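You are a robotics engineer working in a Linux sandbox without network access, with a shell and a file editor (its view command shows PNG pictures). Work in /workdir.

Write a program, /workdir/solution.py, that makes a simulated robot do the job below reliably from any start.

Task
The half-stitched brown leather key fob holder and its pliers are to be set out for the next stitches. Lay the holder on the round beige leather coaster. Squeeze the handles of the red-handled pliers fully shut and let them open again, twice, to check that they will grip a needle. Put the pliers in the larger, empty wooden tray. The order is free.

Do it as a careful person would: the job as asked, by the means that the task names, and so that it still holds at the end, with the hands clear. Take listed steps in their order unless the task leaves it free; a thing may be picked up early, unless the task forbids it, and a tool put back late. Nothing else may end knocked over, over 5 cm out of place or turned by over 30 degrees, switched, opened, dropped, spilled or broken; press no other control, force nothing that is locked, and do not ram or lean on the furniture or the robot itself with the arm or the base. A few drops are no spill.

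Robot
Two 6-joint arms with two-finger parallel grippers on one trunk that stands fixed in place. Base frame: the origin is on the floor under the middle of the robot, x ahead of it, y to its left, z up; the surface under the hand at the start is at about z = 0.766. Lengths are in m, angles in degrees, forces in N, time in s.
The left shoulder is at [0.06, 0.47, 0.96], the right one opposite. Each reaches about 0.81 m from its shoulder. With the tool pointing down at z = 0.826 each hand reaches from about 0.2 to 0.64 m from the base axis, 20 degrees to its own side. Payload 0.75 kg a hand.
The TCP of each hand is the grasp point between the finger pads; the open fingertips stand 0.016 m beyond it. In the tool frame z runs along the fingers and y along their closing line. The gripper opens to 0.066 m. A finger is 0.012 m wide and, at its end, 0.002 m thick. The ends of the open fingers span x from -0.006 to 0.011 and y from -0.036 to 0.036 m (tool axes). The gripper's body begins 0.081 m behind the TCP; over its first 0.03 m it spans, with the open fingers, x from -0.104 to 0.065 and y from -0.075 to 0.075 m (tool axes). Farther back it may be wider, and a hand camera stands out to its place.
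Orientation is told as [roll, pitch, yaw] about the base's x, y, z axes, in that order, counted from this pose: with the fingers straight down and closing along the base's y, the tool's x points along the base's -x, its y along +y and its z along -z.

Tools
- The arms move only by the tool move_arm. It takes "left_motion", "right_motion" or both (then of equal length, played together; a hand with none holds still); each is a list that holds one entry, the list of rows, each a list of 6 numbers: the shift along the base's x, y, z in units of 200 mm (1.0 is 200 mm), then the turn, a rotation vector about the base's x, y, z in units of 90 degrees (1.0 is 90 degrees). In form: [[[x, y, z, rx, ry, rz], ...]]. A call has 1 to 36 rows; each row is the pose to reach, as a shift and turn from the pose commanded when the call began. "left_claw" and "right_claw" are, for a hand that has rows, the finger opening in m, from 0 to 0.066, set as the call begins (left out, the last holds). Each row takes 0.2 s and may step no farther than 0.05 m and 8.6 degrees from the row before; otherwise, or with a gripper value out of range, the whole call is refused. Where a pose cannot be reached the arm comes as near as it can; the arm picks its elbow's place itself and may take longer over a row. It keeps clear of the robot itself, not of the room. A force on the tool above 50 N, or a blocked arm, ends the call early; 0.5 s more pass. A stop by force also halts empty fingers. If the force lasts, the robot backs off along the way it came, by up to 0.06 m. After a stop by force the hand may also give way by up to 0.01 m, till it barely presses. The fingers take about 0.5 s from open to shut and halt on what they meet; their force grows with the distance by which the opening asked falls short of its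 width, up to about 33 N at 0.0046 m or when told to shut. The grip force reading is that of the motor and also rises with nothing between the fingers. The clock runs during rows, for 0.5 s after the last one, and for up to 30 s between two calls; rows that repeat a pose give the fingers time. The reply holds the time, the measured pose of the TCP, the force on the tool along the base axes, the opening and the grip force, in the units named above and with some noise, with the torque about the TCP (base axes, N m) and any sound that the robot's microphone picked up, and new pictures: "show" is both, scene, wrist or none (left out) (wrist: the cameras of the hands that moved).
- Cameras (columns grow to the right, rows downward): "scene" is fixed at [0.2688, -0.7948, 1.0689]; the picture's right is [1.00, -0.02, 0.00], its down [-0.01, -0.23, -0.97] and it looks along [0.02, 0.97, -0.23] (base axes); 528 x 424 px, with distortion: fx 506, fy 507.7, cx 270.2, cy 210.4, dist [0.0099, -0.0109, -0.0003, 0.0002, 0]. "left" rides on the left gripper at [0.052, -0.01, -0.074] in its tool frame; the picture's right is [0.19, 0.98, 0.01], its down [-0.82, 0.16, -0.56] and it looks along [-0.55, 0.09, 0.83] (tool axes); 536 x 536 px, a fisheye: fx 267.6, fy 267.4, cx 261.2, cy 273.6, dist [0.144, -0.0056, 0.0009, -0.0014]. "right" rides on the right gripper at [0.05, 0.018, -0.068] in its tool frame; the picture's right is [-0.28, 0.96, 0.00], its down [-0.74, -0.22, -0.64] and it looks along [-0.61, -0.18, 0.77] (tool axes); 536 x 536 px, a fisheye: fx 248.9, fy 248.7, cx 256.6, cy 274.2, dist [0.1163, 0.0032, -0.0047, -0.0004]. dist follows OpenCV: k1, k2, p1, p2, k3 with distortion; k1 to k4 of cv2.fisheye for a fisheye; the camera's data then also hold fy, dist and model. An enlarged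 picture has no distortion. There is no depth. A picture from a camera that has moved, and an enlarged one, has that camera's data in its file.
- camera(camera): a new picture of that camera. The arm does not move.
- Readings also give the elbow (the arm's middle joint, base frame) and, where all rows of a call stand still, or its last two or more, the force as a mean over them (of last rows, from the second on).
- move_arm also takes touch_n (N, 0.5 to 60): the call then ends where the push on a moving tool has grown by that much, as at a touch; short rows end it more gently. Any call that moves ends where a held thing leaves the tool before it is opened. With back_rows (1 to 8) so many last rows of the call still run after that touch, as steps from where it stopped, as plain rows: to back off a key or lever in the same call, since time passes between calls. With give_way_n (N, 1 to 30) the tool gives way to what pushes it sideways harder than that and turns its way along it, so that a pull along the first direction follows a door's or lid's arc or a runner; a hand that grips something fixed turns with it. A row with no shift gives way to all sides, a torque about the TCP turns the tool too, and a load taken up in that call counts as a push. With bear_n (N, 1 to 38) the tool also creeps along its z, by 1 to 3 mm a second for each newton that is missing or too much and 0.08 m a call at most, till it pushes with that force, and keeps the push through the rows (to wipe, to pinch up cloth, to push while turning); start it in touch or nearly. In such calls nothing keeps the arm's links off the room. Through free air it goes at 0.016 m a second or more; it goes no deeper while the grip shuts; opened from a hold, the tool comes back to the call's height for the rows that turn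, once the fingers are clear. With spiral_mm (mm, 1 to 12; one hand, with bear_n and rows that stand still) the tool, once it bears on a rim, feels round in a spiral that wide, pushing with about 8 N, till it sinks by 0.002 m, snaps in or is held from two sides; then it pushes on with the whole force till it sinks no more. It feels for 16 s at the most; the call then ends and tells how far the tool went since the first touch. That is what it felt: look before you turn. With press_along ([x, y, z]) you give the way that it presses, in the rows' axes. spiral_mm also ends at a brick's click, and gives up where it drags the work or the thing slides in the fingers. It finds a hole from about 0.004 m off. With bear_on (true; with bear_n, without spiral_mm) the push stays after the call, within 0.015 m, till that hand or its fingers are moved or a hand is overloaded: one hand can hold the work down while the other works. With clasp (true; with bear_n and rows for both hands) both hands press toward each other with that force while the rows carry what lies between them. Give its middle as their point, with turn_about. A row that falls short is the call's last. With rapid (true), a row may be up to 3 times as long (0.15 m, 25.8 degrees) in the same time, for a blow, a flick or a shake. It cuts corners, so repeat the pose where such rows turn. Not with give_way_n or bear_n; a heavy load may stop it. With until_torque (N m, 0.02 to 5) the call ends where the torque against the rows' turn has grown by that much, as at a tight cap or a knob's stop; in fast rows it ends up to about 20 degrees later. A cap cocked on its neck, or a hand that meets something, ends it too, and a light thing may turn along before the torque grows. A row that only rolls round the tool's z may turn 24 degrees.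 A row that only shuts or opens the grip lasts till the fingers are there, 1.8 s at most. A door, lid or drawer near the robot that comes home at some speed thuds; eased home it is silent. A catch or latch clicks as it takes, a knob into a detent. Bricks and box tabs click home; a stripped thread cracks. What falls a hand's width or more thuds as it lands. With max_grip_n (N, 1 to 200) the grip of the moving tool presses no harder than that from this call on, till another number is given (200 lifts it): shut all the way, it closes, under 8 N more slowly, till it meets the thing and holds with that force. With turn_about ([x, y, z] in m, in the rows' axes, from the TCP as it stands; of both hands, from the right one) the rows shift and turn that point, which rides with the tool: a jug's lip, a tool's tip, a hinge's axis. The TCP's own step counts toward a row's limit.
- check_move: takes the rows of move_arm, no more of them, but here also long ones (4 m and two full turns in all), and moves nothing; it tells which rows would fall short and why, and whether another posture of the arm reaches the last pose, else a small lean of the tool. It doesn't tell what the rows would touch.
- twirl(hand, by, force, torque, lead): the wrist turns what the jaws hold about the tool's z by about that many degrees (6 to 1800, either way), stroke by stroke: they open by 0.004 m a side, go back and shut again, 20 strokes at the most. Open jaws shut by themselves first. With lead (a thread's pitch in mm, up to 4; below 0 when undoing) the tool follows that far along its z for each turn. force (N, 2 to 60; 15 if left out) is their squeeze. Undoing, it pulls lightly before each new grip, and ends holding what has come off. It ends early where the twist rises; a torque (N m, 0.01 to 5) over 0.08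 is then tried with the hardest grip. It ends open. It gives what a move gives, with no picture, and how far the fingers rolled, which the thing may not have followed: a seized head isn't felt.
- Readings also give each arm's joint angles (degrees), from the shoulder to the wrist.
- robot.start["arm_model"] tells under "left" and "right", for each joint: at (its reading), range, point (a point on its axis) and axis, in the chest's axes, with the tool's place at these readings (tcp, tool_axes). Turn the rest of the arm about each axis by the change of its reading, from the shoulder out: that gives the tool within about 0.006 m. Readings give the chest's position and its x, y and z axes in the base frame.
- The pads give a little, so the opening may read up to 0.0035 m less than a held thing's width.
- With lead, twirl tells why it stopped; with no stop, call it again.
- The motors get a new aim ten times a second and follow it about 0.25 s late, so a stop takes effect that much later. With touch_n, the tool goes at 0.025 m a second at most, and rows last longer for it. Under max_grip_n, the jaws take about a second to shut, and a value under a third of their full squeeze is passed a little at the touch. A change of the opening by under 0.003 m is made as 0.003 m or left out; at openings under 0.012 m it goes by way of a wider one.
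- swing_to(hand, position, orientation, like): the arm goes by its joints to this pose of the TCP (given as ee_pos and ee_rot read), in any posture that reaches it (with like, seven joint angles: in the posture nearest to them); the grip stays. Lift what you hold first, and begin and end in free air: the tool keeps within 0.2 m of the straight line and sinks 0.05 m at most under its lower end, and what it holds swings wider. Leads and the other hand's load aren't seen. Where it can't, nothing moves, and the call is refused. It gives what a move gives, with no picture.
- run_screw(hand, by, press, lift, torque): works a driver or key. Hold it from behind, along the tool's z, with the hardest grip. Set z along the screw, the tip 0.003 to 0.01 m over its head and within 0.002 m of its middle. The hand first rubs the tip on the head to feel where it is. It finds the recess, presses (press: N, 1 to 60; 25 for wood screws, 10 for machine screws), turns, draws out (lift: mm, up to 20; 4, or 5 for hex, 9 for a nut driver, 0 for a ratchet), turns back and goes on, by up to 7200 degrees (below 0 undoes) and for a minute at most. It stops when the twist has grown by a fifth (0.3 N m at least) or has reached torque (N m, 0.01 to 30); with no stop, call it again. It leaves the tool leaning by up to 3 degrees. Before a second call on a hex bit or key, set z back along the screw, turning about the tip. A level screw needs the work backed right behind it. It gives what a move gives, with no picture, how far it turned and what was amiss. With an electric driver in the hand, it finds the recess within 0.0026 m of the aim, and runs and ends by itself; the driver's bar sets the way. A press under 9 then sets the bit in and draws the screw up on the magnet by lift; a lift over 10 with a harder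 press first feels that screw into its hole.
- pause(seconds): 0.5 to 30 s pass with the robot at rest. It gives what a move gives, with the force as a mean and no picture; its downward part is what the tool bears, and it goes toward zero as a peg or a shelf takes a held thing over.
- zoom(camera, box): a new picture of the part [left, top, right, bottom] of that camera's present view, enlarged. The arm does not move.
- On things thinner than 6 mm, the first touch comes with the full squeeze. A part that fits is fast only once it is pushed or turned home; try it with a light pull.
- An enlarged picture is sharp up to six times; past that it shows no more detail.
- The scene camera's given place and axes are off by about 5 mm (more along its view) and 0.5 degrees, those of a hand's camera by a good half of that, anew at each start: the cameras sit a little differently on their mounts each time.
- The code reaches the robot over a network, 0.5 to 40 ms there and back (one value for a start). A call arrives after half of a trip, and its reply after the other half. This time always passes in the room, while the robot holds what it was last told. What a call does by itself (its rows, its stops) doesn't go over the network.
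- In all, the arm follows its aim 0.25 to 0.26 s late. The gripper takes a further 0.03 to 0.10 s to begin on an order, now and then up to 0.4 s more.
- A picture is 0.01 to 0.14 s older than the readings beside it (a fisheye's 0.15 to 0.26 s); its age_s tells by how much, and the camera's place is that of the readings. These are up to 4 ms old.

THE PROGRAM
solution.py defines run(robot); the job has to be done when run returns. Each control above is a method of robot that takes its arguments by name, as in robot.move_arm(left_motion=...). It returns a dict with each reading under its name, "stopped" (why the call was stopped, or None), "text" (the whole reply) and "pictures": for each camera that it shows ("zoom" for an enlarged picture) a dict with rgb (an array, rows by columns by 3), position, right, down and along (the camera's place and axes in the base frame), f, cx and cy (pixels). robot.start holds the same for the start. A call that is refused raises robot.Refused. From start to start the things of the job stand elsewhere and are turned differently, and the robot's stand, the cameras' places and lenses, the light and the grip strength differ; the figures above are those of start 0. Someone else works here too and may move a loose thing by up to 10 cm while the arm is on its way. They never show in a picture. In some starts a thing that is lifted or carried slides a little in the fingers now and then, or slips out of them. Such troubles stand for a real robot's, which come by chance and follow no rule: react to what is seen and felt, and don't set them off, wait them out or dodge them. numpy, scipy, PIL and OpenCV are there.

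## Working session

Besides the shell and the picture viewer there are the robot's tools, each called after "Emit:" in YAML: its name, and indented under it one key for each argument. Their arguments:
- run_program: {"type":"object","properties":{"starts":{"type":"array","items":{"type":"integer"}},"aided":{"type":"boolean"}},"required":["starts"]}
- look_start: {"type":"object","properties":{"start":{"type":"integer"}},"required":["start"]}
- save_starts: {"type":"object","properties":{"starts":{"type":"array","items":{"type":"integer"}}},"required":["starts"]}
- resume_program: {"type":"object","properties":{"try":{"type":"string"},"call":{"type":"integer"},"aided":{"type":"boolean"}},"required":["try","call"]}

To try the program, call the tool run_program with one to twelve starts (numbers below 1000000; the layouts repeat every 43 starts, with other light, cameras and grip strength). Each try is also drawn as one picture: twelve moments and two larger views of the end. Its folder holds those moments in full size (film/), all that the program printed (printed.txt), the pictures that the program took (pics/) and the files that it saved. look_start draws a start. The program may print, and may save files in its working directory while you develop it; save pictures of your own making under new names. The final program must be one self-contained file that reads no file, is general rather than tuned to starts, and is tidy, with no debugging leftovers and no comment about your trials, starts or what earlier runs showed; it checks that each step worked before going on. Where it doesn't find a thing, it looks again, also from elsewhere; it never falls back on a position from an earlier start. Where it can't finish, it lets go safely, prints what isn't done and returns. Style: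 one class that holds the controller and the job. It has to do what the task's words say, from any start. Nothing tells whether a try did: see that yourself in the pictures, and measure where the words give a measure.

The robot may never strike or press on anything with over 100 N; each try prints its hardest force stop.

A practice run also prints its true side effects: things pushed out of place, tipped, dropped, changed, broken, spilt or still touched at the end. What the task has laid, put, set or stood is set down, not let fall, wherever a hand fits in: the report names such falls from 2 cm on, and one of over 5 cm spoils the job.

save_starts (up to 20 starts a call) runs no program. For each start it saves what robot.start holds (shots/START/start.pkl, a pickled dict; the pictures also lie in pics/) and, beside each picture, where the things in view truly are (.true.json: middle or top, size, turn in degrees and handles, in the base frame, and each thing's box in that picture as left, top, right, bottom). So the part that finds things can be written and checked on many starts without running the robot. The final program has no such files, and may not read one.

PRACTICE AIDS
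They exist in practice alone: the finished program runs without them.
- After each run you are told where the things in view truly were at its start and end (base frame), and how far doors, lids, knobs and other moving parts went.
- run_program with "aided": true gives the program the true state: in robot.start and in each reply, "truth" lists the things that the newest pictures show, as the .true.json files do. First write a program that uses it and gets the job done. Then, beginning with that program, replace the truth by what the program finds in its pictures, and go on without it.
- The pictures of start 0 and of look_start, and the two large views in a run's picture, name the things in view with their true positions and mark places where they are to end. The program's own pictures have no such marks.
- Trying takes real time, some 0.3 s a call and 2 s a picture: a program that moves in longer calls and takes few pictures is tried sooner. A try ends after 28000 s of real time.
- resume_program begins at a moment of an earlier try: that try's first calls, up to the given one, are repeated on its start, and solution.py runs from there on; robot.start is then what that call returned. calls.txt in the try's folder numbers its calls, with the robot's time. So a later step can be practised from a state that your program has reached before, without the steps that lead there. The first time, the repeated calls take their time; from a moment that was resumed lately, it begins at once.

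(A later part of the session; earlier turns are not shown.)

```bash
cd /workdir && cat > tools/base_exp.py <<'EOF'
import numpy as np, pickle, cv2
from scipy.spatial.transform import Rotation as Rot
np.set_printoptions(suppress=True,precision=4,linewidth=200)
R0=np.diag([-1.,1,-1])
def toolR(rpy): return Rot.from_euler('xyz',rpy,degrees=True).as_matrix()@R0
def ori(yaw,pitch=0,roll=0): return (Rot.from_euler('z',yaw,degrees=True)*Rot.from_euler('x',roll,degrees=True)*Rot.from_euler('y',-pitch,degrees=True)).as_matrix()@R0
def proj(p,P):
    q=np.array([p['right'],p['down'],p['along']])@(np.array(P)-p['position'])
    if p.get('model')=='fisheye':
        r=np.hypot(q[0],q[1]); th=np.arctan2(r,q[2]); k=p['dist']; d=th*(1+k[0]*th**2+k[1]*th**4+k[2]*th**6+k[3]*th**8); u=q[:2]*d/r
    else: u=q[:2]/q[2]
    return u*p['f']+[p['cx'],p['cy']]
class X:
    def __init__(s,robot):
        s.r=robot; s.st=robot.start; s.log=[('start',None,robot.start)]; s.T={}
        s.note(robot.start)
        s.cmd={h:(s.pos(h),s.R(h)) for h in('left','right')}
    def note(s,r):
        t=r.get('truth')
        if t:
            if isinstance(t,dict): t=t.get('things') or sum([v['things'] if isinstance(v,dict) else v for v in t.values()],[])
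            for q in t: s.T[q['name']]=q
    def call(s,n,tag='',**k):
        r=getattr(s.r,n)(**k); s.log.append((n+':'+tag,k,r)); s.note(r)
        if 'left_ee_pos' in r or 'right_ee_pos' in r: s.st={**s.st,**r}
        return r
    def pos(s,h): return np.array(s.st[h+'_ee_pos'])
    def R(s,h): return toolR(s.st[h+'_ee_rot'])
    def go(s,h,p,R=None,step=0.04,hold=0,tag='',**k):
        p0,Rc=s.cmd[h]; R=Rc if R is None else R; p=np.array(p,float)
        d=p-p0; w=Rot.from_matrix(R@Rc.T).as_rotvec(degrees=True)
        n=int(max(1,np.ceil(np.linalg.norm(d)/step),np.ceil(np.linalg.norm(w)/8)))
        rows=[list(np.r_[d/0.2,w/90]*min(1,(i+1)/n)) for i in range(n+hold)]
        r=s.call('move_arm',tag,**{h+'_motion':[rows]},**k); s.cmd[h]=(p,R)
        print(tag,'t',r['time'],'cmd',p,'err',(s.pos(h)-p)*1000,Rot.from_matrix(s.R(h)@R.T).as_rotvec(degrees=True).round(2),'F',r[h+'_contact_force'],'op',r[h+'_opening'],r[h+'_grip_force'],r['stopped'])
        return r
    def zoom(s,c,P,w,tag=''):
        p=s.call('camera',tag,camera=c)['pictures'][c] if c!='scene' else s.r.start['pictures']['scene']
        u=proj(p,P); H,W=p['rgb'].shape[:2]; u=np.clip(u,w,[W-w,H-w])
        return s.call('zoom',tag,camera=c,box=[int(u[0]-w),int(u[1]-w),int(u[0]+w),int(u[1]+w)])
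    def save(s): pickle.dump(s.log,open('log.pkl','wb'))
EOF
cat tools/base_exp.py > solution.py; cat >> solution.py <<'EOF'
def run(robot):
    x=X(robot)
    try:
        print(type(robot.start.get('truth')), str(robot.start.get('truth'))[:300])
        H=np.array(x.T['leather key fob holder']['centre']); P=np.array(x.T['pliers handle']['pivot']); z=x.T['leather key fob holder']['foot_top_z'][0]
        r=x.zoom('scene',H,50,'holder'); print(r['text'],{k:(v if k!='rgb' else v.shape) for k,v in r['pictures']['zoom'].items()})
        x.zoom('scene',P,50,'pliers')
        x.go('left',[0.3,0.4,z+0.25],ori(0))
        yaw=x.T['needle-nose pliers']['yaw']; G=P-0.05*np.array([np.cos(np.radians(yaw-5.5)),np.sin(np.radians(yaw-5.5)),0])
        for h in (0.12,0.06,0.035):
            r=x.go('right',[G[0],G[1],z+h],ori(yaw-5.5),hold=2,show='wrist',tag='pl')
            x.zoom('right',G,120,'pl')
        print(r['text'])
        x.zoom('scene',G+[0,0,0.04],80,'pl')
        x.go('right',[G[0],G[1],z+0.12])
        yaw=x.T['leather key fob holder']['yaw']+180
        for h,b in ((0.14,0.04),(0.08,0.02),(0.05,0.0)):
            r=x.go('right',[H[0]-b,H[1]-b,z+h],ori(yaw,35),hold=2,show='wrist',tag='ho')
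            x.zoom('right',H,90,'ho')
        print(r['text'])
        x.zoom('scene',H+[0,0,0.04],90,'ho')
        print(x.call('check_move',right_motion=[[[0.2,0.2,0,0,0,0],[0.5,0.5,0,0,0,0]]]))
        print(x.call('check_move',right_motion=[[[-0.2,-0.2,0,0,0,0]]]))
        x.go('right',[H[0]-0.05,H[1]-0.05,z+0.14])
        r=x.go('right',[H[0]-0.01,H[1]-0.1,z+0.07],ori(yaw+60,45),hold=2,show='wrist',tag='ho')
        x.zoom('right',H,80,'ho')
        r=x.go('right',[H[0]-0.1,H[1]-0.06,z+0.07],ori(yaw-10,50),hold=2,show='wrist',tag='ho')
        x.zoom('right',H,80,'ho')
        # small steps
        p=np.array([0.4,-0.05,z+0.1]); x.go('right',p,ori(0),hold=2)
        for ax in range(3):
            for sg in (1,-1):
                for i in range(6):
                    p[ax]+=sg*0.002; x.go('right',p,tag='step')
    finally: x.save()
EOF
```

```text
(no output)
```

Emit:
run_program:
  starts: [3]
  aided: true

```text
start 3: the program ran to its end; ended at 49 s after 70 calls; force stops 0; side effects: none; picture: runs/002_start3/film.png
truly, at the start (base frame, m): leather key fob holder middle [0.571, 0.031, 0.765], turned -142.0 degrees; leather coaster blank middle [0.413, 0.152, 0.756], turned -77.0 degrees; pliers handle middle [0.393, -0.007, 0.759], turned to 11.0 degrees (shut 11.0, open 0.0); needle-nose pliers middle [0.412, -0.021, 0.758], turned 35.0 degrees; finished work tray middle [0.363, -0.259, 0.766], turned 81.0 degrees; thread burner button middle [0.495, -0.241, 0.771], slid to -0.0 (shut 0.0, open 0.002); spare harness needle middle [0.464, 0.074, 0.755], turned -128.0 degrees; thread burner middle [0.499, -0.229, 0.762], turned -109.0 degrees; spare harness needle middle [0.483, 0.074, 0.755], turned -98.0 degrees;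 broken needle point middle [0.489, 0.123, 0.755], turned -81.0 degrees; spare harness needle middle [0.509, 0.084, 0.755], turned -105.0 degrees; lid middle [0.573, -0.339, 0.86], turned 53.0 degrees; waxed thread middle [0.514, -0.054, 0.755]; clamp screw middle [0.513, 0.308, 0.833], turned to 0.0 degrees (shut 0.0, open 720.0); opened needle packet middle [0.51, 0.236, 0.755], its own corners [[0.473, 0.262, 0.754], [0.488, 0.196, 0.754], [0.548, 0.21, 0.754], [0.533, 0.275, 0.754]], 100% lying open; bone folder middle [0.554, 0.167, 0.757], turned -19.0 degrees
truly, at the end (base frame, m): leather key fob holder middle [0.571, 0.031, 0.765], turned -142.0 degrees; leather coaster blank middle [0.413, 0.152, 0.756], turned -77.0 degrees; pliers handle middle [0.393, -0.007, 0.759], turned to 11.0 degrees (shut 11.0, open 0.0); needle-nose pliers middle [0.412, -0.021, 0.758], turned 35.0 degrees; finished work tray middle [0.363, -0.259, 0.766], turned 81.0 degrees; waxed thread middle [0.514, -0.054, 0.755]; spare harness needle middle [0.464, 0.074, 0.755], turned -128.0 degrees; spare harness needle middle [0.483, 0.074, 0.755], turned -98.0 degrees; car key fob lock button middle [0.563, 0.017, 0.769], slid to -0.0 (shut 0.0, open 0.001); spare harness needle middle [0.509, 0.084, 0.755], turned -105.0 degrees; thread burner middle [0.499, -0.229, 0.762], turned -109.0 degrees; thread tail middle [0.576, -0.006, 0.755]; thread burner button middle [0.495, -0.241, 0.771], slid to -0.0 (shut 0.0, open 0.002); car key fob middle [0.573, 0.033, 0.763], turned -142.0 degrees; broken needle point middle [0.489, 0.123, 0.755], turned -81.0 degrees; harness needle middle [0.6, -0.056, 0.755], turned 65.0 degrees
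truly, parts that move: pliers handle turns from 11 (shut) to 0 (open) degrees: 11 at the start, 11 to 11 on the way, 11 at the end; thread burner button slides from 0 (shut) to 2 (open) mm: -0 at the start, -0 to -0 on the way, -0 at the end; clamp screw turns from 0 (shut) to 720 (open) degrees: 0 at the start, 0 to 0 on the way, 0 at the end; car key fob unlock button slides from 0 (shut) to 1 (open) mm: -0 at the start, -0 to -0 on the way, -0 at the end; clamp jaw slides from 0 (shut) to 7 (open) mm: 0 at the start, 0 to 0 on the way, 0 at the end; car key fob lock button slides from 0 (shut) to 1 (open) mm: -0 at the start, -0 to -0 on the way, -0 at the end
[ 2.5 -2.4 -3.9] [-0.83 -5.01  1.56] F [-13.0, -18.9, -1.7] op 0.0659 0.0 None
step t 34.9 cmd [ 0.4   -0.04   0.854] err [ 3.1 -1.6 -0.7] [-0.53 -5.21  1.57] F [-13.9, -20.0, -0.4] op 0.0659 0.1 None
step t 35.6 cmd [ 0.4   -0.038  0.854] err [ 3.6 -1.6 -0.8] [-0.53 -5.21  1.57] F [-15.3, -20.1, 0.0] op 0.0659 0.1 None
step t 36.3 cmd [ 0.4   -0.04   0.854] err [ 3.6  0.3 -0.9] [-0.53 -5.21  1.57] F [4.3, 5.9, 3.3] op 0.0659 0.0 None
step t 37.0 cmd [ 0.4   -0.042  0.854] err [ 2.4  0.8 -4.2] [-0.83 -5.01  1.56] F [7.9, 11.3, 3.9] op 0.0659 0.1 None
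step t 37.8 cmd [ 0.4   -0.044  0.854] err [ 1.5  1.7 -5.7] [-1.03 -4.81  1.55] F [8.2, 12.3, 2.4] op 0.0659 0.1 None
step t 38.5 cmd [ 0.4   -0.046  0.854] err [  1.3  -0.2 -10.4] [-1.44 -4.52  1.44] F [10.6, 14.6, 0.5] op 0.0659 0.2 None
step t 39.2 cmd [ 0.4   -0.048  0.854] err [  0.4  -0.1 -13.1] [-1.64 -4.32  1.44] F [13.3, 17.3, -0.2] op 0.0659 0.2 None
step t 40.0 cmd [ 0.4   -0.05   0.854] err [  0.2  -0.1 -15.8] [-1.84 -4.23  1.53] F [14.0, 20.3, -1.5] op 0.0659 0.1 None
step t 40.7 cmd [ 0.4   -0.05   0.856] err [  0.5  -1.5 -18.5] [-1.94 -4.13  1.53] F [15.2, 20.4, -2.0] op 0.0659 0.1 None
step t 41.4 cmd [ 0.4   -0.05   0.858] err [  0.5  -1.5 -20.6] [-1.94 -4.13  1.53] F [12.8, 16.1, -5.8] op 0.0659 0.0 None
step t 42.2 cmd [ 0.4  -0.05  0.86] err [  0.2  -1.8 -21.7] [-2.04 -4.03  1.53] F [9.8, 13.1, -6.6] op 0.0659 0.0 None
step t 42.9 cmd [ 0.4   -0.05   0.862] err [ -0.4  -2.5 -23. ] [-2.25 -3.83  1.52] F [4.8, 5.7, -8.2] op 0.0659 0.1 None
step t 43.6 cmd [ 0.4   -0.05   0.864] err [ -0.8  -3.3 -24.5] [-2.44 -3.74  1.62] F [1.3, 2.2, -8.1] op 0.0659 0.1 None
step t 44.4 cmd [ 0.4   -0.05   0.866] err [ -0.9  -3.3 -24.3] [-2.34 -3.83  1.62] F [1.8, 2.9, -8.4] op 0.0659 0.1 None
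step t 45.1 cmd [ 0.4   -0.05   0.864] err [ -0.9  -3.3 -21.9] [-2.34 -3.83  1.62] F [5.0, 5.8, -7.0] op 0.0659 0.1 None
step t 45.8 cmd [ 0.4   -0.05   0.862] err [ -0.8  -3.2 -19.9] [-2.34 -3.83  1.62] F [9.1, 12.7, -4.0] op 0.0659 0.1 None
step t 46.5 cmd [ 0.4  -0.05  0.86] err [ -0.6  -2.9 -17.8] [-2.24 -3.93  1.62] F [7.5, 10.6, -3.5] op 0.0659 0.1 None
step t 47.3 cmd [ 0.4   -0.05   0.858] err [ -0.1  -2.1 -16. ] [-2.04 -4.03  1.63] F [10.0, 11.7, -2.3] op 0.0659 0.1 None
step t 48.0 cmd [ 0.4   -0.05   0.856] err [  0.5  -1.1 -14. ] [-1.84 -4.23  1.63] F [7.3, 11.4, -1.7] op 0.0659 0.1 None
step t 48.7 cmd [ 0.4   -0.05   0.854] err [  1.2  -0.5 -12. ] [-1.53 -4.42  1.64] F [11.3, 16.7, 0.0] op 0.0659 0.2 None
```

```bash
cd /workdir; ls runs/002_start3 runs/002_start3/pics; cut -c1-400 runs/002_start3/printed.txt | head -120
```

```text
runs/002_start3:
calls.txt
film
film.png
log.pkl
pics
printed.txt
solution.py

runs/002_start3/pics:
000_left.json
000_left.png
000_right.json
000_right.png
000_scene.json
000_scene.png
001_zoom.json
001_zoom.png
002_zoom.json
002_zoom.png
004_right.json
004_right.png
005_right.json
005_right.png
006_zoom.json
006_zoom.png
007_right.json
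007_right.png
009_right.json
009_right.png
010_zoom.json
010_zoom.png
011_right.json
011_right.png
012_right.json
012_right.png
013_zoom.json
013_zoom.png
014_zoom.json
014_zoom.png
016_right.json
016_right.png
017_right.json
017_right.png
018_zoom.json
018_zoom.png
019_right.json
019_right.png
021_right.json
021_right.png
022_zoom.json
022_zoom.png
023_right.json
023_right.png
024_right.json
024_right.png
025_zoom.json
025_zoom.png
026_zoom.json
026_zoom.png
030_right.json
030_right.png
032_right.json
032_right.png
033_zoom.json
033_zoom.png
034_right.json
034_right.png
035_right.json
035_right.png
036_zoom.json
036_zoom.png
<class 'list'> [{'name': 'leather key fob holder', 'centre': [0.571, 0.031, 0.765], 'size': [0.077, 0.057, 0.022], 'yaw': -142.0, 'tilt': 0, 'foot_top_z': [0.754, 0.776]}, {'name': 'leather coaster blank', 'centre': [0.413, 0.152, 0.756], 'size': [0.09, 0.09, 0.003], 'yaw': -77.0, 'tilt': 0, 'foot_top_z': [0.754, 
4.20 times; it has an f, cx and cy of its own {'position': array([0.5386, 0.6259, 1.177 ]), 'right': array([-0.9551,  0.2962,  0.    ]), 'down': array([ 0.1279,  0.4125, -0.9019]), 'along': array([-0.2672, -0.8614, -0.4319]), 'f': 2298.6, 'cx': 970.4, 'cy': -229.2, 'age_s': 0.092, 'rgb': (425, 528, 3)}
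 t 2.2 cmd [0.3   0.4   1.004] err [ 2.3 -3.   3.8] [-0.5  0.3 -0.1] F [12.2, -4.8, 2.0] op 0.0659 0.0 None
pl t 4.3 cmd [ 0.3855 -0.0256  0.874 ] err [ 0.2178 -3.1788 -0.2   ] [ 0.3   0.28 -0.2 ] F [-16.1, -22.6, -1.7] op 0.0659 0.2 None
pl t 5.7 cmd [ 0.3855 -0.0256  0.814 ] err [ 0.3178 -2.1788  6.1   ] [ 0.67  0.03 -0.2 ] F [3.2, 5.1, 5.1] op 0.0659 0.0 None
pl t 6.9 cmd [ 0.3855 -0.0256  0.789 ] err [ 0.8178 -1.9788  5.7   ] [ 0.53  0.07 -0.2 ] F [3.5, 4.4, 4.8] op 0.0659 0.1 None
time: 6.9
left_ee_pos: [0.3016, 0.3983, 1.0076]
left_ee_rot: [-0.6, 0.4, 0.0]
left_contact_force: [12.0, -5.4, 3.9]
left_mean force: [12.66, -4.86, 2.26]
left_wrist_torque: [0.02, -0.31, 0.03]
left_opening: 0.0659
left_grip_force: 0.0
left_joint angles: [16.0, -19.1, 0.0, 119.8, 0.7, 79.6, 15.9]
left_elbow: [0.0198, 0.4821, 1.263]
right_ee_pos: [0.3863, -0.0276, 0.7947]
right_ee_rot: [0.5, -0.2, 29.3]
right_contact_force: [3.5, 4.4, 4.8]
right_mean force: [3.79, 4.7, 5.44]
right_wrist_torque: [-0.41, 0.2, -0.04]
right_opening: 0.0659
right_grip_force: 0.1
right_joint angles: [53.5, 50.5, 0.0, 61.2, 0.5, 67.9, 23.9]
right_elbow: [0.2199, -0.2539, 1.105]
right joints allow a turn about the tool's z of: [150.0, -200.0]
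chest position: [-0.0, -0.0001, 0.96]
chest axes: [[1.0, 0.0, 0.0], [0.0, 1.0, 0.0], [0.0, 0.0, 1.0]]
 t 8.2 cmd [ 0.3855 -0.0256  0.874 ] err [ -3.7822  -5.4788 -23.8   ] [-1.65  1.71  0.01] F [-1.5, -1.5, -8.5] op 0.0659 0.1 None
ho t 10.1 cmd [ 0.531 -0.009  0.894] err [ -2.9  -1.9 -12.3] [-0.53  1.49  0.24] F [5.1, 4.7, 0.1] op 0.0659 0.1 None
ho t 11.5 cmd [0.551 0.011 0.834] err [-3.8 -2.2 -3.4] [-0.1   0.93  0.44] F [-19.0, -18.9, 3.5] op 0.0659 0.0 None
ho t 12.9 cmd [0.571 0.031 0.804] err [-0.9  0.3  1.9] [0.7  0.04 0.3 ] F [5.5, 5.3, 2.7] op 0.0659 0.1 None
time: 12.9
left_ee_pos: [0.3016, 0.3983, 1.0076]
left_ee_rot: [-0.6, 0.4, 0.0]
left_contact_force: [12.9, -5.4, 2.7]
left_mean force: [12.22, -4.71, 2.6]
left_wrist_torque: [-0.03, -0.3, 0.03]
left_opening: 0.0659
left_grip_force: 0.0
left_joint angles: [16.0, -19.1, 0.0, 119.8, 0.7, 79.6, 15.9]
left_elbow: [0.0198, 0.4821, 1.263]
right_ee_pos: [0.5701, 0.0313, 0.8059]
right_ee_rot: [0.7, -35.4, 37.9]
right_contact_force: [5.5, 5.3, 2.7]
right_mean force: [-12.85, -12.85, 3.26]
right_wrist_torque: [0.11, -0.16, -0.02]
right_opening: 0.0659
right_grip_force: 0.1
right_joint angles: [45.5, 70.3, 0.0, 26.6, -4.9, 48.0, 9.4]
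right_elbow: [0.272, -0.2541, 1.0049]
right joints allow a turn about the tool's z of: [160.0, -180.0]
chest position: [-0.0, -0.0001, 0.96]
chest axes: [[1.0, 0.0, 0.0], [0.0, 1.0, 0.0], [0.0, 0.0, 1.0]]
{'stopped': None, 'text': 'right hand would fall short: row 1, 2 (row 1: joint 2 at its end (1 is at the shoulder); short by 0.056 m and 0.0 degrees; no clear posture reaches the last pose from here)', 'right hand would fall short': 'row 1, 2 (row 1: joint 2 at its end (1 is at the shoulder); short by 0.056 m and 0.0 degrees; no clear posture reaches the last pose from here)', 'truth': [{'name': '
{'stopped': None, 'text': 'every row is in reach', 'every row is in reach': '', 'truth': [{'name': 'leather key fob holder', 'centre': [0.571, 0.031, 0.765], 'size': [0.077, 0.057, 0.022], 'yaw': -142.0, 'tilt': 0, 'foot_top_z': [0.754, 0.776]}, {'name': 'leather coaster blank', 'centre': [0.413, 0.152, 0.756], 'size': [0.09, 0.09, 0.003], 'yaw': -77.0, 'tilt': 0, 'foot_top_z': [0.754, 0.758]}, {'
 t 14.2 cmd [ 0.521 -0.019  0.894] err [ -2.2  -3.6 -27.3] [-1.41  2.2   0.37] F [18.9, 18.3, -2.5] op 0.0659 0.0 None
ho t 16.7 cmd [ 0.561 -0.069  0.824] err [-3.6 -0.5 -2.4] [-0.22  1.75  0.37] F [-29.3, -14.4, 3.5] op 0.0659 0.0 None
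ho t 20.2 cmd [ 0.471 -0.029  0.824] err [ -4.5  -7.2 -18.5] [-1.25  1.48  0.55] F [2.6, 0.5, -3.6] op 0.0659 0.1 None
 t 22.4 cmd [ 0.4   -0.05   0.854] err [ 1.9 -1.9 -0.6] [-0.52 -5.31  1.67] F [-13.6, -20.5, -0.7] op 0.0659 0.1 None
step t 23.2 cmd [ 0.402 -0.05   0.854] err [ 1.  -0.3 -0.7] [-0.52 -5.31  1.67] F [-15.2, -18.9, -0.8] op 0.0659 0.0 None
step t 23.9 cmd [ 0.404 -0.05   0.854] err [ 0.7  0.  -0.9] [-0.53 -5.31  1.57] F [-15.8, -19.5, -1.2] op 0.0659 0.0 None
step t 24.6 cmd [ 0.406 -0.05   0.854] err [ 0.5  0.  -1. ] [-0.53 -5.31  1.57] F [-15.2, -19.0, -0.9] op 0.0659 0.0 None
step t 25.4 cmd [ 0.408 -0.05   0.854] err [ 0.4  0.1 -1.3] [-0.63 -5.31  1.57] F [-15.4, -19.8, -0.4] op 0.0659 0.0 None
step t 26.1 cmd [ 0.41  -0.05   0.854] err [ 1.   0.1 -0.8] [-0.63 -5.21  1.47] F [-15.7, -19.6, -0.5] op 0.0659 0.1 None
step t 26.8 cmd [ 0.412 -0.05   0.854] err [ 0.8  0.4 -1. ] [-0.53 -5.31  1.47] F [-15.4, -18.5, -0.8] op 0.0659 0.1 None
step t 27.6 cmd [ 0.41  -0.05   0.854] err [ 2.8  0.3 -1. ] [-0.53 -5.31  1.47] F [-0.9, -0.4, 3.3] op 0.0659 0.0 None
step t 28.3 cmd [ 0.408 -0.05   0.854] err [ 4.5  0.2 -1.3] [-0.63 -5.21  1.57] F [6.1, 6.7, 3.8] op 0.0659 0.1 None
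step t 29.0 cmd [ 0.406 -0.05   0.854] err [ 3.8 -0.2 -3.6] [-0.83 -5.01  1.56] F [7.9, 9.4, 3.2] op 0.0659 0.1 None
step t 29.7 cmd [ 0.404 -0.05   0.854] err [ 3.  -1.  -6.6] [-1.13 -4.82  1.55] F [9.5, 11.9, 2.5] op 0.0659 0.2 None
step t 30.5 cmd [ 0.402 -0.05   0.854] err [ 3.4 -1.3 -8.4] [-1.33 -4.62  1.64] F [11.1, 14.4, 1.1] op 0.0659 0.0 None
step t 31.2 cmd [ 0.4   -0.05   0.854] err [  2.5  -1.3 -10.9] [-1.43 -4.52  1.64] F [11.6, 14.2, 0.8] op 0.0659 0.0 None
step t 31.9 cmd [ 0.4   -0.048  0.854] err [  2.2  -3.1 -11. ] [-1.43 -4.52  1.64] F [0.4, -1.7, -1.7] op 0.0659 0.1 None
step t 32.7 cmd [ 0.4   -0.046  0.854] err [ 1.5 -2.4 -9.7] [-1.23 -4.62  1.65] F [-8.7, -13.0, -2.8] op 0.0659 0.1 None
step t 33.4 cmd [ 0.4   -0.044  0.854] err [ 1.7 -1.4 -5.7] [-0.93 -4.91  1.56] F [-11.3, -16.8, -2.3] op 0.0659 0.0 None
step t 34.1 cmd [ 0.4   -0.042  0.854] err [ 2.5 -2.4 -3.9] [-0.83 -5.01  1.56] F [-13.0, -18.9, -1.7] op 0.0659 0.0 None
step t 34.9 cmd [ 0.4   -0.04   0.854] err [ 3.1 -1.6 -0.7] [-0.53 -5.21  1.57] F [-13.9, -20.0, -0.4] op 0.0659 0.1 None
step t 35.6 cmd [ 0.4   -0.038  0.854] err [ 3.6 -1.6 -0.8] [-0.53 -5.21  1.57] F [-15.3, -20.1, 0.0] op 0.0659 0.1 None
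step t 36.3 cmd [ 0.4   -0.04   0.854] err [ 3.6  0.3 -0.9] [-0.53 -5.21  1.57] F [4.3, 5.9, 3.3] op 0.0659 0.0 None
step t 37.0 cmd [ 0.4   -0.042  0.854] err [ 2.4  0.8 -4.2] [-0.83 -5.01  1.56] F [7.9, 11.3, 3.9] op 0.0659 0.1 None
step t 37.8 cmd [ 0.4   -0.044  0.854] err [ 1.5  1.7 -5.7] [-1.03 -4.81  1.55] F [8.2, 12.3, 2.4] op 0.0659 0.1 None
step t 38.5 cmd [ 0.4   -0.046  0.854] err [  1.3  -0.2 -10.4] [-1.44 -4.52  1.44] F [10.6, 14.6, 0.5] op 0.0659 0.2 None
step t 39.2 cmd [ 0.4   -0.048  0.854] err [  0.4  -0.1 -13.1] [-1.64 -4.32  1.44] F [13.3, 17.3, -0.2] op 0.0659 0.2 None
step t 40.0 cmd [ 0.4   -0.05   0.854] err [  0.2  -0.1 -15.8] [-1.84 -4.23  1.53] F [14.0, 20.3, -1.5] op 0.0659 0.1 None
step t 40.7 cmd [ 0.4   -0.05   0.856] err [  0.5  -1.5 -18.5] [-1.94 -4.13  1.53] F [15.2, 20.4, -2.0] op 0.0659 0.1 None
step t 41.4 cmd [ 0.4   -0.05   0.858] err [  0.5  -1.5 -20.6] [-1.94 -4.13  1.53] F [12.8, 16.1, -5.8] op 0.0659 0.0 None
step t 42.2 cmd [ 0.4  -0.05  0.86] err [  0.2  -1.8 -21.7] [-2.04 -4.03  1.53] F [9.8, 13.1, -6.6] op 0.0659 0.0 None
step t 42.9 cmd [ 0.4   -0.05   0.862] err [ -0.4  -2.5 -23. ] [-2.25 -3.83  1.52] F [4.8, 5.7, -8.2] op 0.0659 0.1 None
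step t 43.6 cmd [ 0.4   -0.05   0.864] err [ -0.8  -3.3 -24.5] [-2.44 -3.74  1.62] F [1.3, 2.2, -8.1] op 0.0659 0.1 None
step t 44.4 cmd [ 0.4   -0.05   0.866] err [ -0.9  -3.3 -24.3] [-2.34 -3.83  1.62] F [1.8, 2.9, -8.4] op 0.0659 0.1 None
step t 45.1 cmd [ 0.4   -0.05   0.864] err [ -0.9  -3.3 -21.9] [-2.34 -3.83  1.62] F [5.0, 5.8, -7.0] op 0.0659 0.1 None
step t 45.8 cmd [ 0.4   -0.05   0.862] err [ -0.8  -3.2 -19.9] [-2.34 -3.83  1.62] F [9.1, 12.7, -4.0] op 0.0659 0.1 None
step t 46.5 cmd [ 0.4  -0.05  0.86] err [ -0.6  -2.9 -17.8] [-2.24 -3.93  1.62] F [7.5, 10.6, -3.5] op 0.0659 0.1 None
step t 47.3 cmd [ 0.4   -0.05   0.858] err [ -0.1  -2.1 -16. ] [-2.04 -4.03  1.63] F [10.0, 11.7, -2.3] op 0.0659 0.1 None
step t 48.0 cmd [ 0.4   -0.05   0.856] err [  0.5  -1.1 -14. ] [-1.84 -4.23  1.63] F [7.3, 11.4, -1.7] op 0.0659 0.1 None
step t 48.7 cmd [ 0.4   -0.05   0.854] err [  1.2  -0.5 -12. ] [-1.53 -4.42  1.64] F [11.3, 16.7, 0.0] op 0.0659 0.2 None
```

View /workdir/runs/002_start3/film.png

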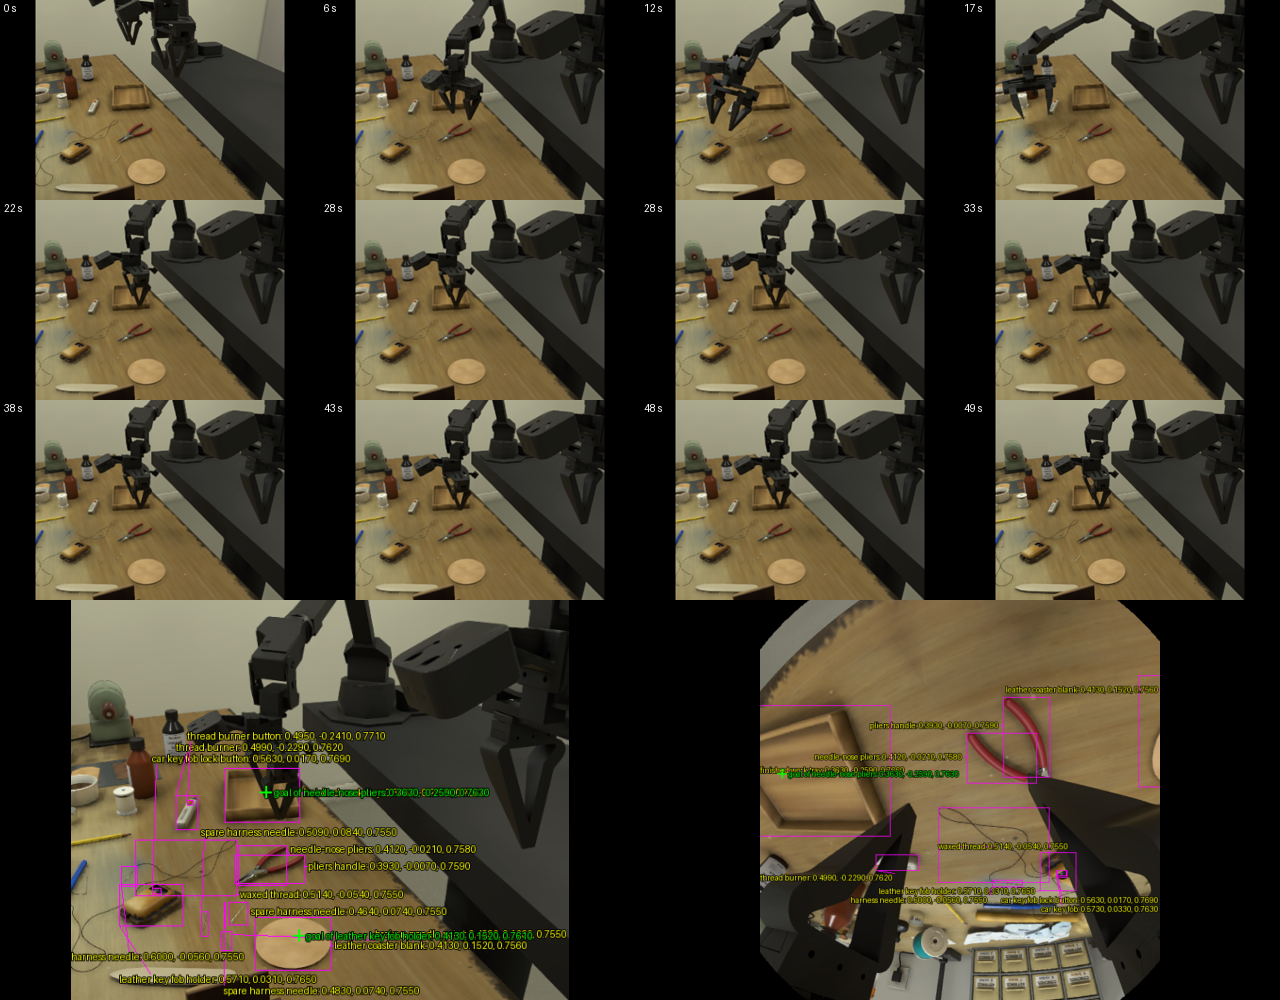

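```bash
cd /workdir && cat > tools/sheet.py <<'EOF'
import sys
from PIL import Image, ImageDraw
def sheet(files,out,cols=3,cell=(536,536)):
    rows=(len(files)+cols-1)//cols
    W=Image.new('RGB',(cell[0]*cols,cell[1]*rows))
    for i,f in enumerate(files):
        if isinstance(f,str): im=Image.open(f).convert('RGB'); lab='/'.join(f.split('/')[-3:])
        else: im=Image.fromarray(f[0]); lab=f[1]
        k=min(cell[0]/im.width,cell[1]/im.height)
        if abs(k-1)>0.02: im=im.resize((int(im.width*k),int(im.height*k)),Image.LANCZOS)
        ImageDraw.Draw(im).text((3,3),lab,fill='cyan')
        W.paste(im,(cell[0]*(i%cols),cell[1]*(i//cols)))
    W.save(out)
if __name__=='__main__':
    c=int(sys.argv[3]); sheet(sys.argv[4:],sys.argv[1],int(sys.argv[2]),(c,c))
EOF
cd runs/002_start3/pics; python3 /workdir/tools/sheet.py /workdir/view/a.png 3 536 001_zoom.png 018_zoom.png 022_zoom.png 025_zoom.png 033_zoom.png 036_zoom.png 024_right.png 012_right.png 010_zoom.png; cat 010_zoom.json
```

```text
{"position": [0.3305, -0.0424, 0.8909], "right": [-0.2122, 0.9767, -0.0294], "down": [0.812, 0.193, 0.5509], "along": [0.5438, 0.0931, -0.834], "f": 489.2, "cx": 233.1, "cy": 374.7, "age_s": 0.175}
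```

View /workdir/view/a.png

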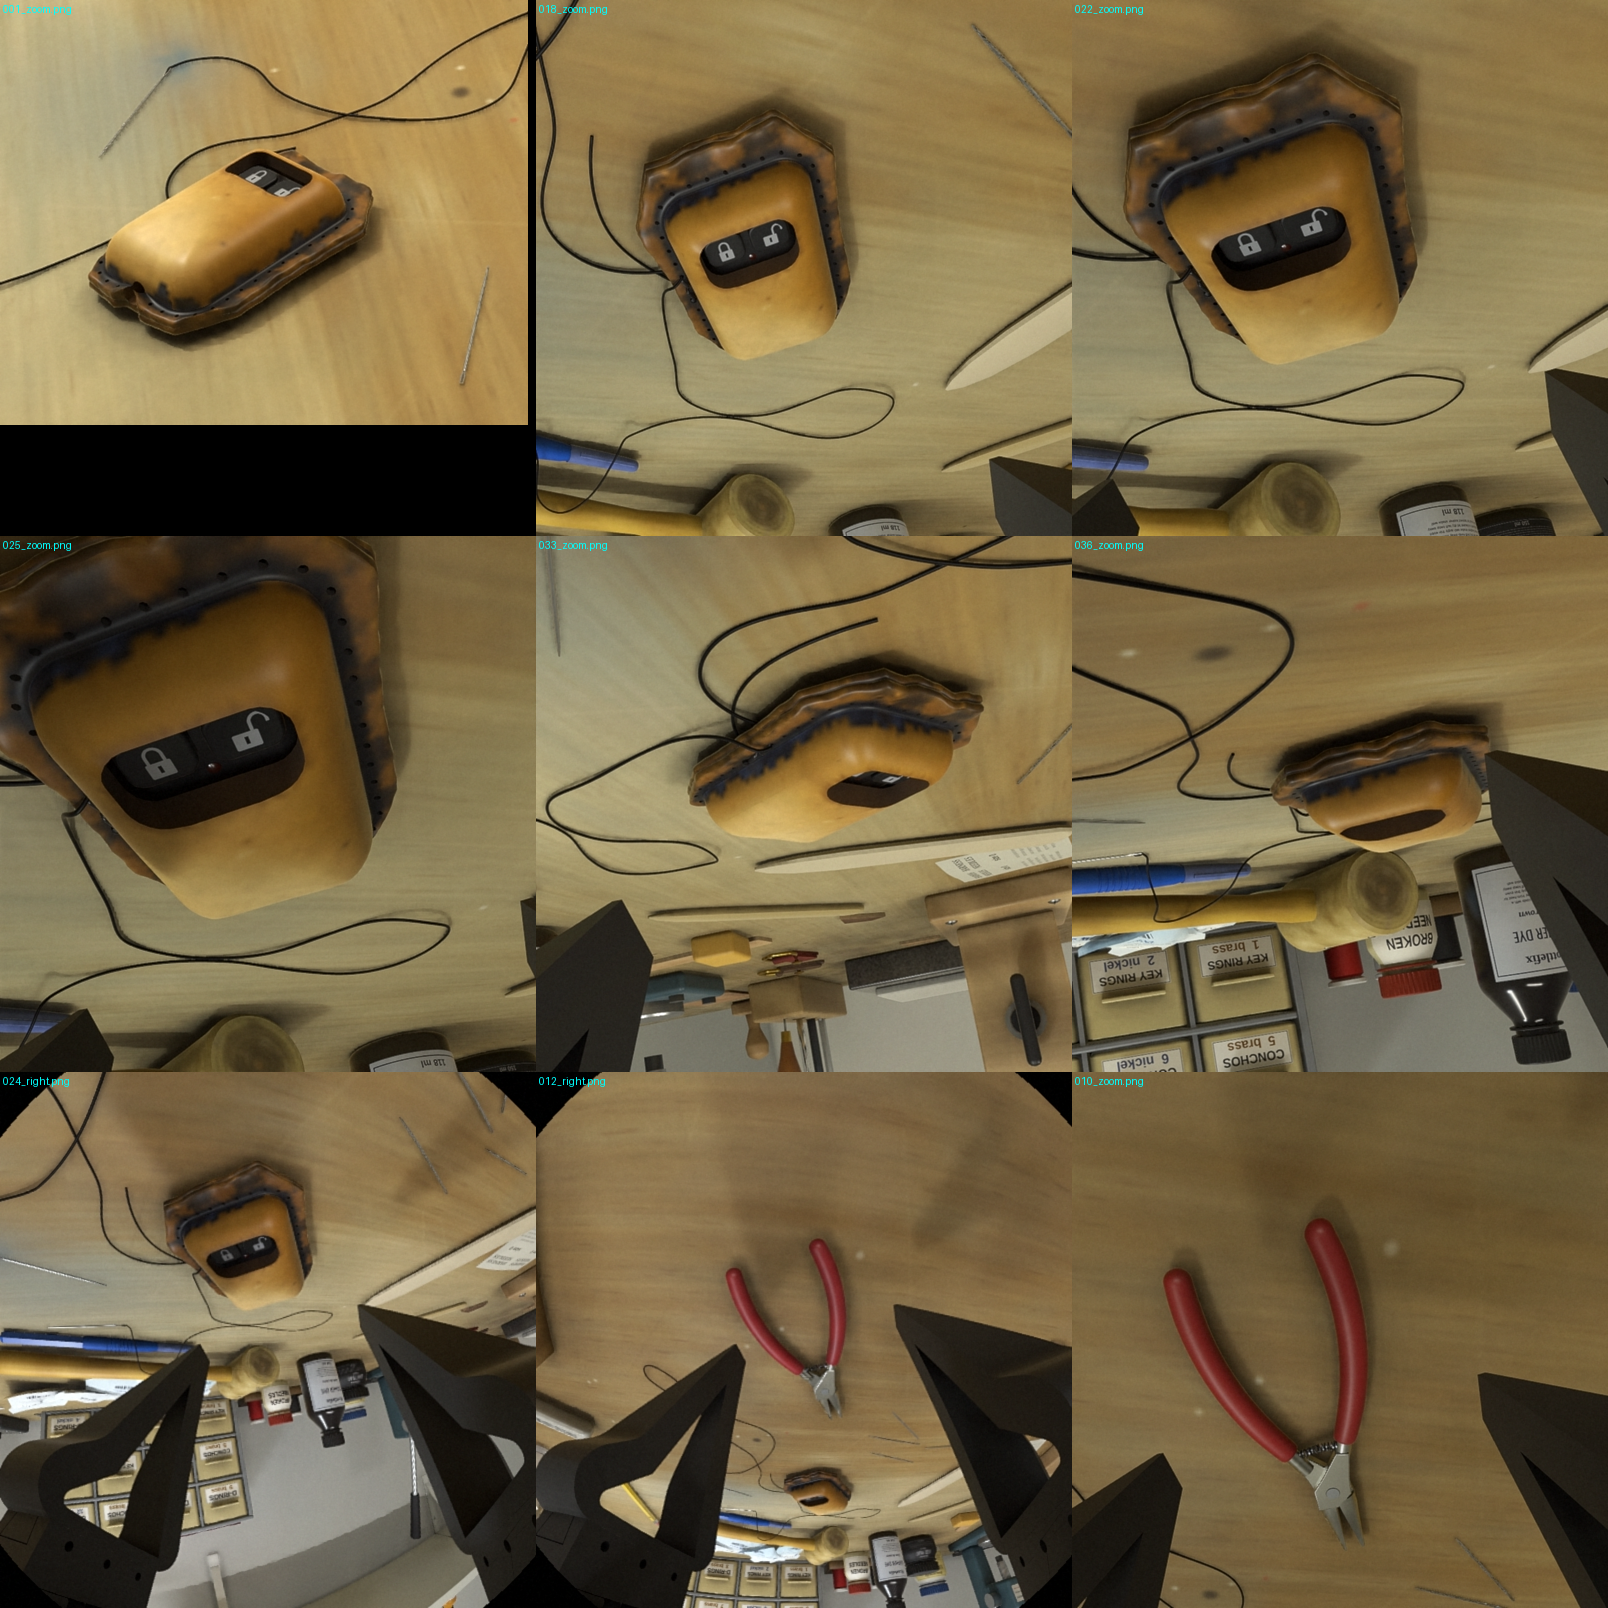

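```bash
cd /workdir && cat >> tools/base_exp.py <<'EOF'
class Arm:
    def __init__(s,st,h):
        m=st['arm_model'][h]; I=[0,1,3,4,5,6]; s.I=I
        C=np.array(st['chest position']); 
        s.at=np.radians(np.array(m['at'])[I]); s.rng=np.radians(np.array(m['range'])[I]); s.pt=np.array(m['point'])[I]+C
        s.ax=np.array(m['axis'])[I]; s.ax/=np.linalg.norm(s.ax,axis=1)[:,None]; s.tcp=np.array(m['tcp'])+C; s.Rt=Rot.from_matrix(np.array(m['tool_axes']).T).as_matrix()
    def fk(s,q):
        R=np.eye(3); t=np.zeros(3); A=[];P=[]
        Rs=Rot.from_rotvec(s.ax*(q-s.at)[:,None]).as_matrix()
        for a,p,Q in zip(s.ax,s.pt,Rs):
            A.append(R@a); P.append(R@p+t); t=R@(p-Q@p)+t; R=R@Q
        p=R@s.tcp+t; A=np.array(A); P=np.array(P); s.P=P; s.A=A
        return p,R@s.Rt,np.r_[np.cross(A,p-P).T,A.T]
    def ik(s,p,R,q):
        for _ in range(40):
            a,B,J=s.fk(q); e=np.r_[p-a,0.2*Rot.from_matrix(R@B.T).as_rotvec()]; J[3:]*=0.2
            if np.linalg.norm(e)<2e-4: break
            d=np.linalg.solve(J.T@J+1e-5*np.eye(6),J.T@e); q=np.clip(q+d*min(1,0.3/np.abs(d).max()),s.rng[:,0]+0.03,s.rng[:,1]-0.03)
        return q,np.linalg.norm(e)
EOF
cat tools/base_exp.py > solution.py; cat >> solution.py <<'EOF'
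def run(robot):
    x=X(robot); rng=np.random.default_rng(1)
    try:
        H=np.array(x.T['leather key fob holder']['centre']); P=np.array(x.T['needle-nose pliers']['centre']); z=x.T['leather key fob holder']['foot_top_z'][0]
        x.zoom('scene',H,44,'holder'); x.zoom('scene',P,55,'pliers')
        zt=max(z+0.22,1.0)
        for h,sg in (('left',1),('right',-1)): x.go(h,[0.3,0.4*sg,zt],ori(0))
        x.call('camera','clear',camera='scene')
        for h,sg in (('left',1),('right',-1)):
            arm=Arm(robot.start,h)
            L=[(0.35,0.3,0.22,0,0),(0.5,0.3,0.22,0,0),(0.5,0.15,0.22,0,0),(0.35,0.15,0.22,0,0),(0.35,0.0,0.22,0,0),(0.45,0.0,0.22,-40,25),(0.45,0.0,0.14,-40,25),(0.55,0.05,0.14,-35,35),(0.55,0.05,0.08,-35,35),
               (0.45,0.1,0.14,-20,10),(0.37,0.05,0.14,0,0),(0.37,0.05,0.07,0,0),(0.37,0.05,0.16,45,0),(0.37,0.05,0.12,90,0),(0.37,0.05,0.14,-45,0),(0.37,0.05,0.12,-90,0),(0.37,0.05,0.16,-135,0),(0.37,0.1,0.2,-60,0),(0.4,0.2,0.22,-30,30)]
            for X_,Y,Z,yaw,pt in L:
                p=np.array([X_,sg*Y,z+Z]); R=ori(sg*yaw,pt)
                q,e=arm.ik(p,R,np.radians(np.array(x.st[h+'_joint angles'])[arm.I]))
                if e>0.001: print('skip',p,e); continue
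                x.go(h,p,R,hold=2,show='wrist',tag=h)
            x.go(h,[0.3,0.4*sg,zt],ori(0))
    finally: x.save()
EOF
```

```text
(no output)
```

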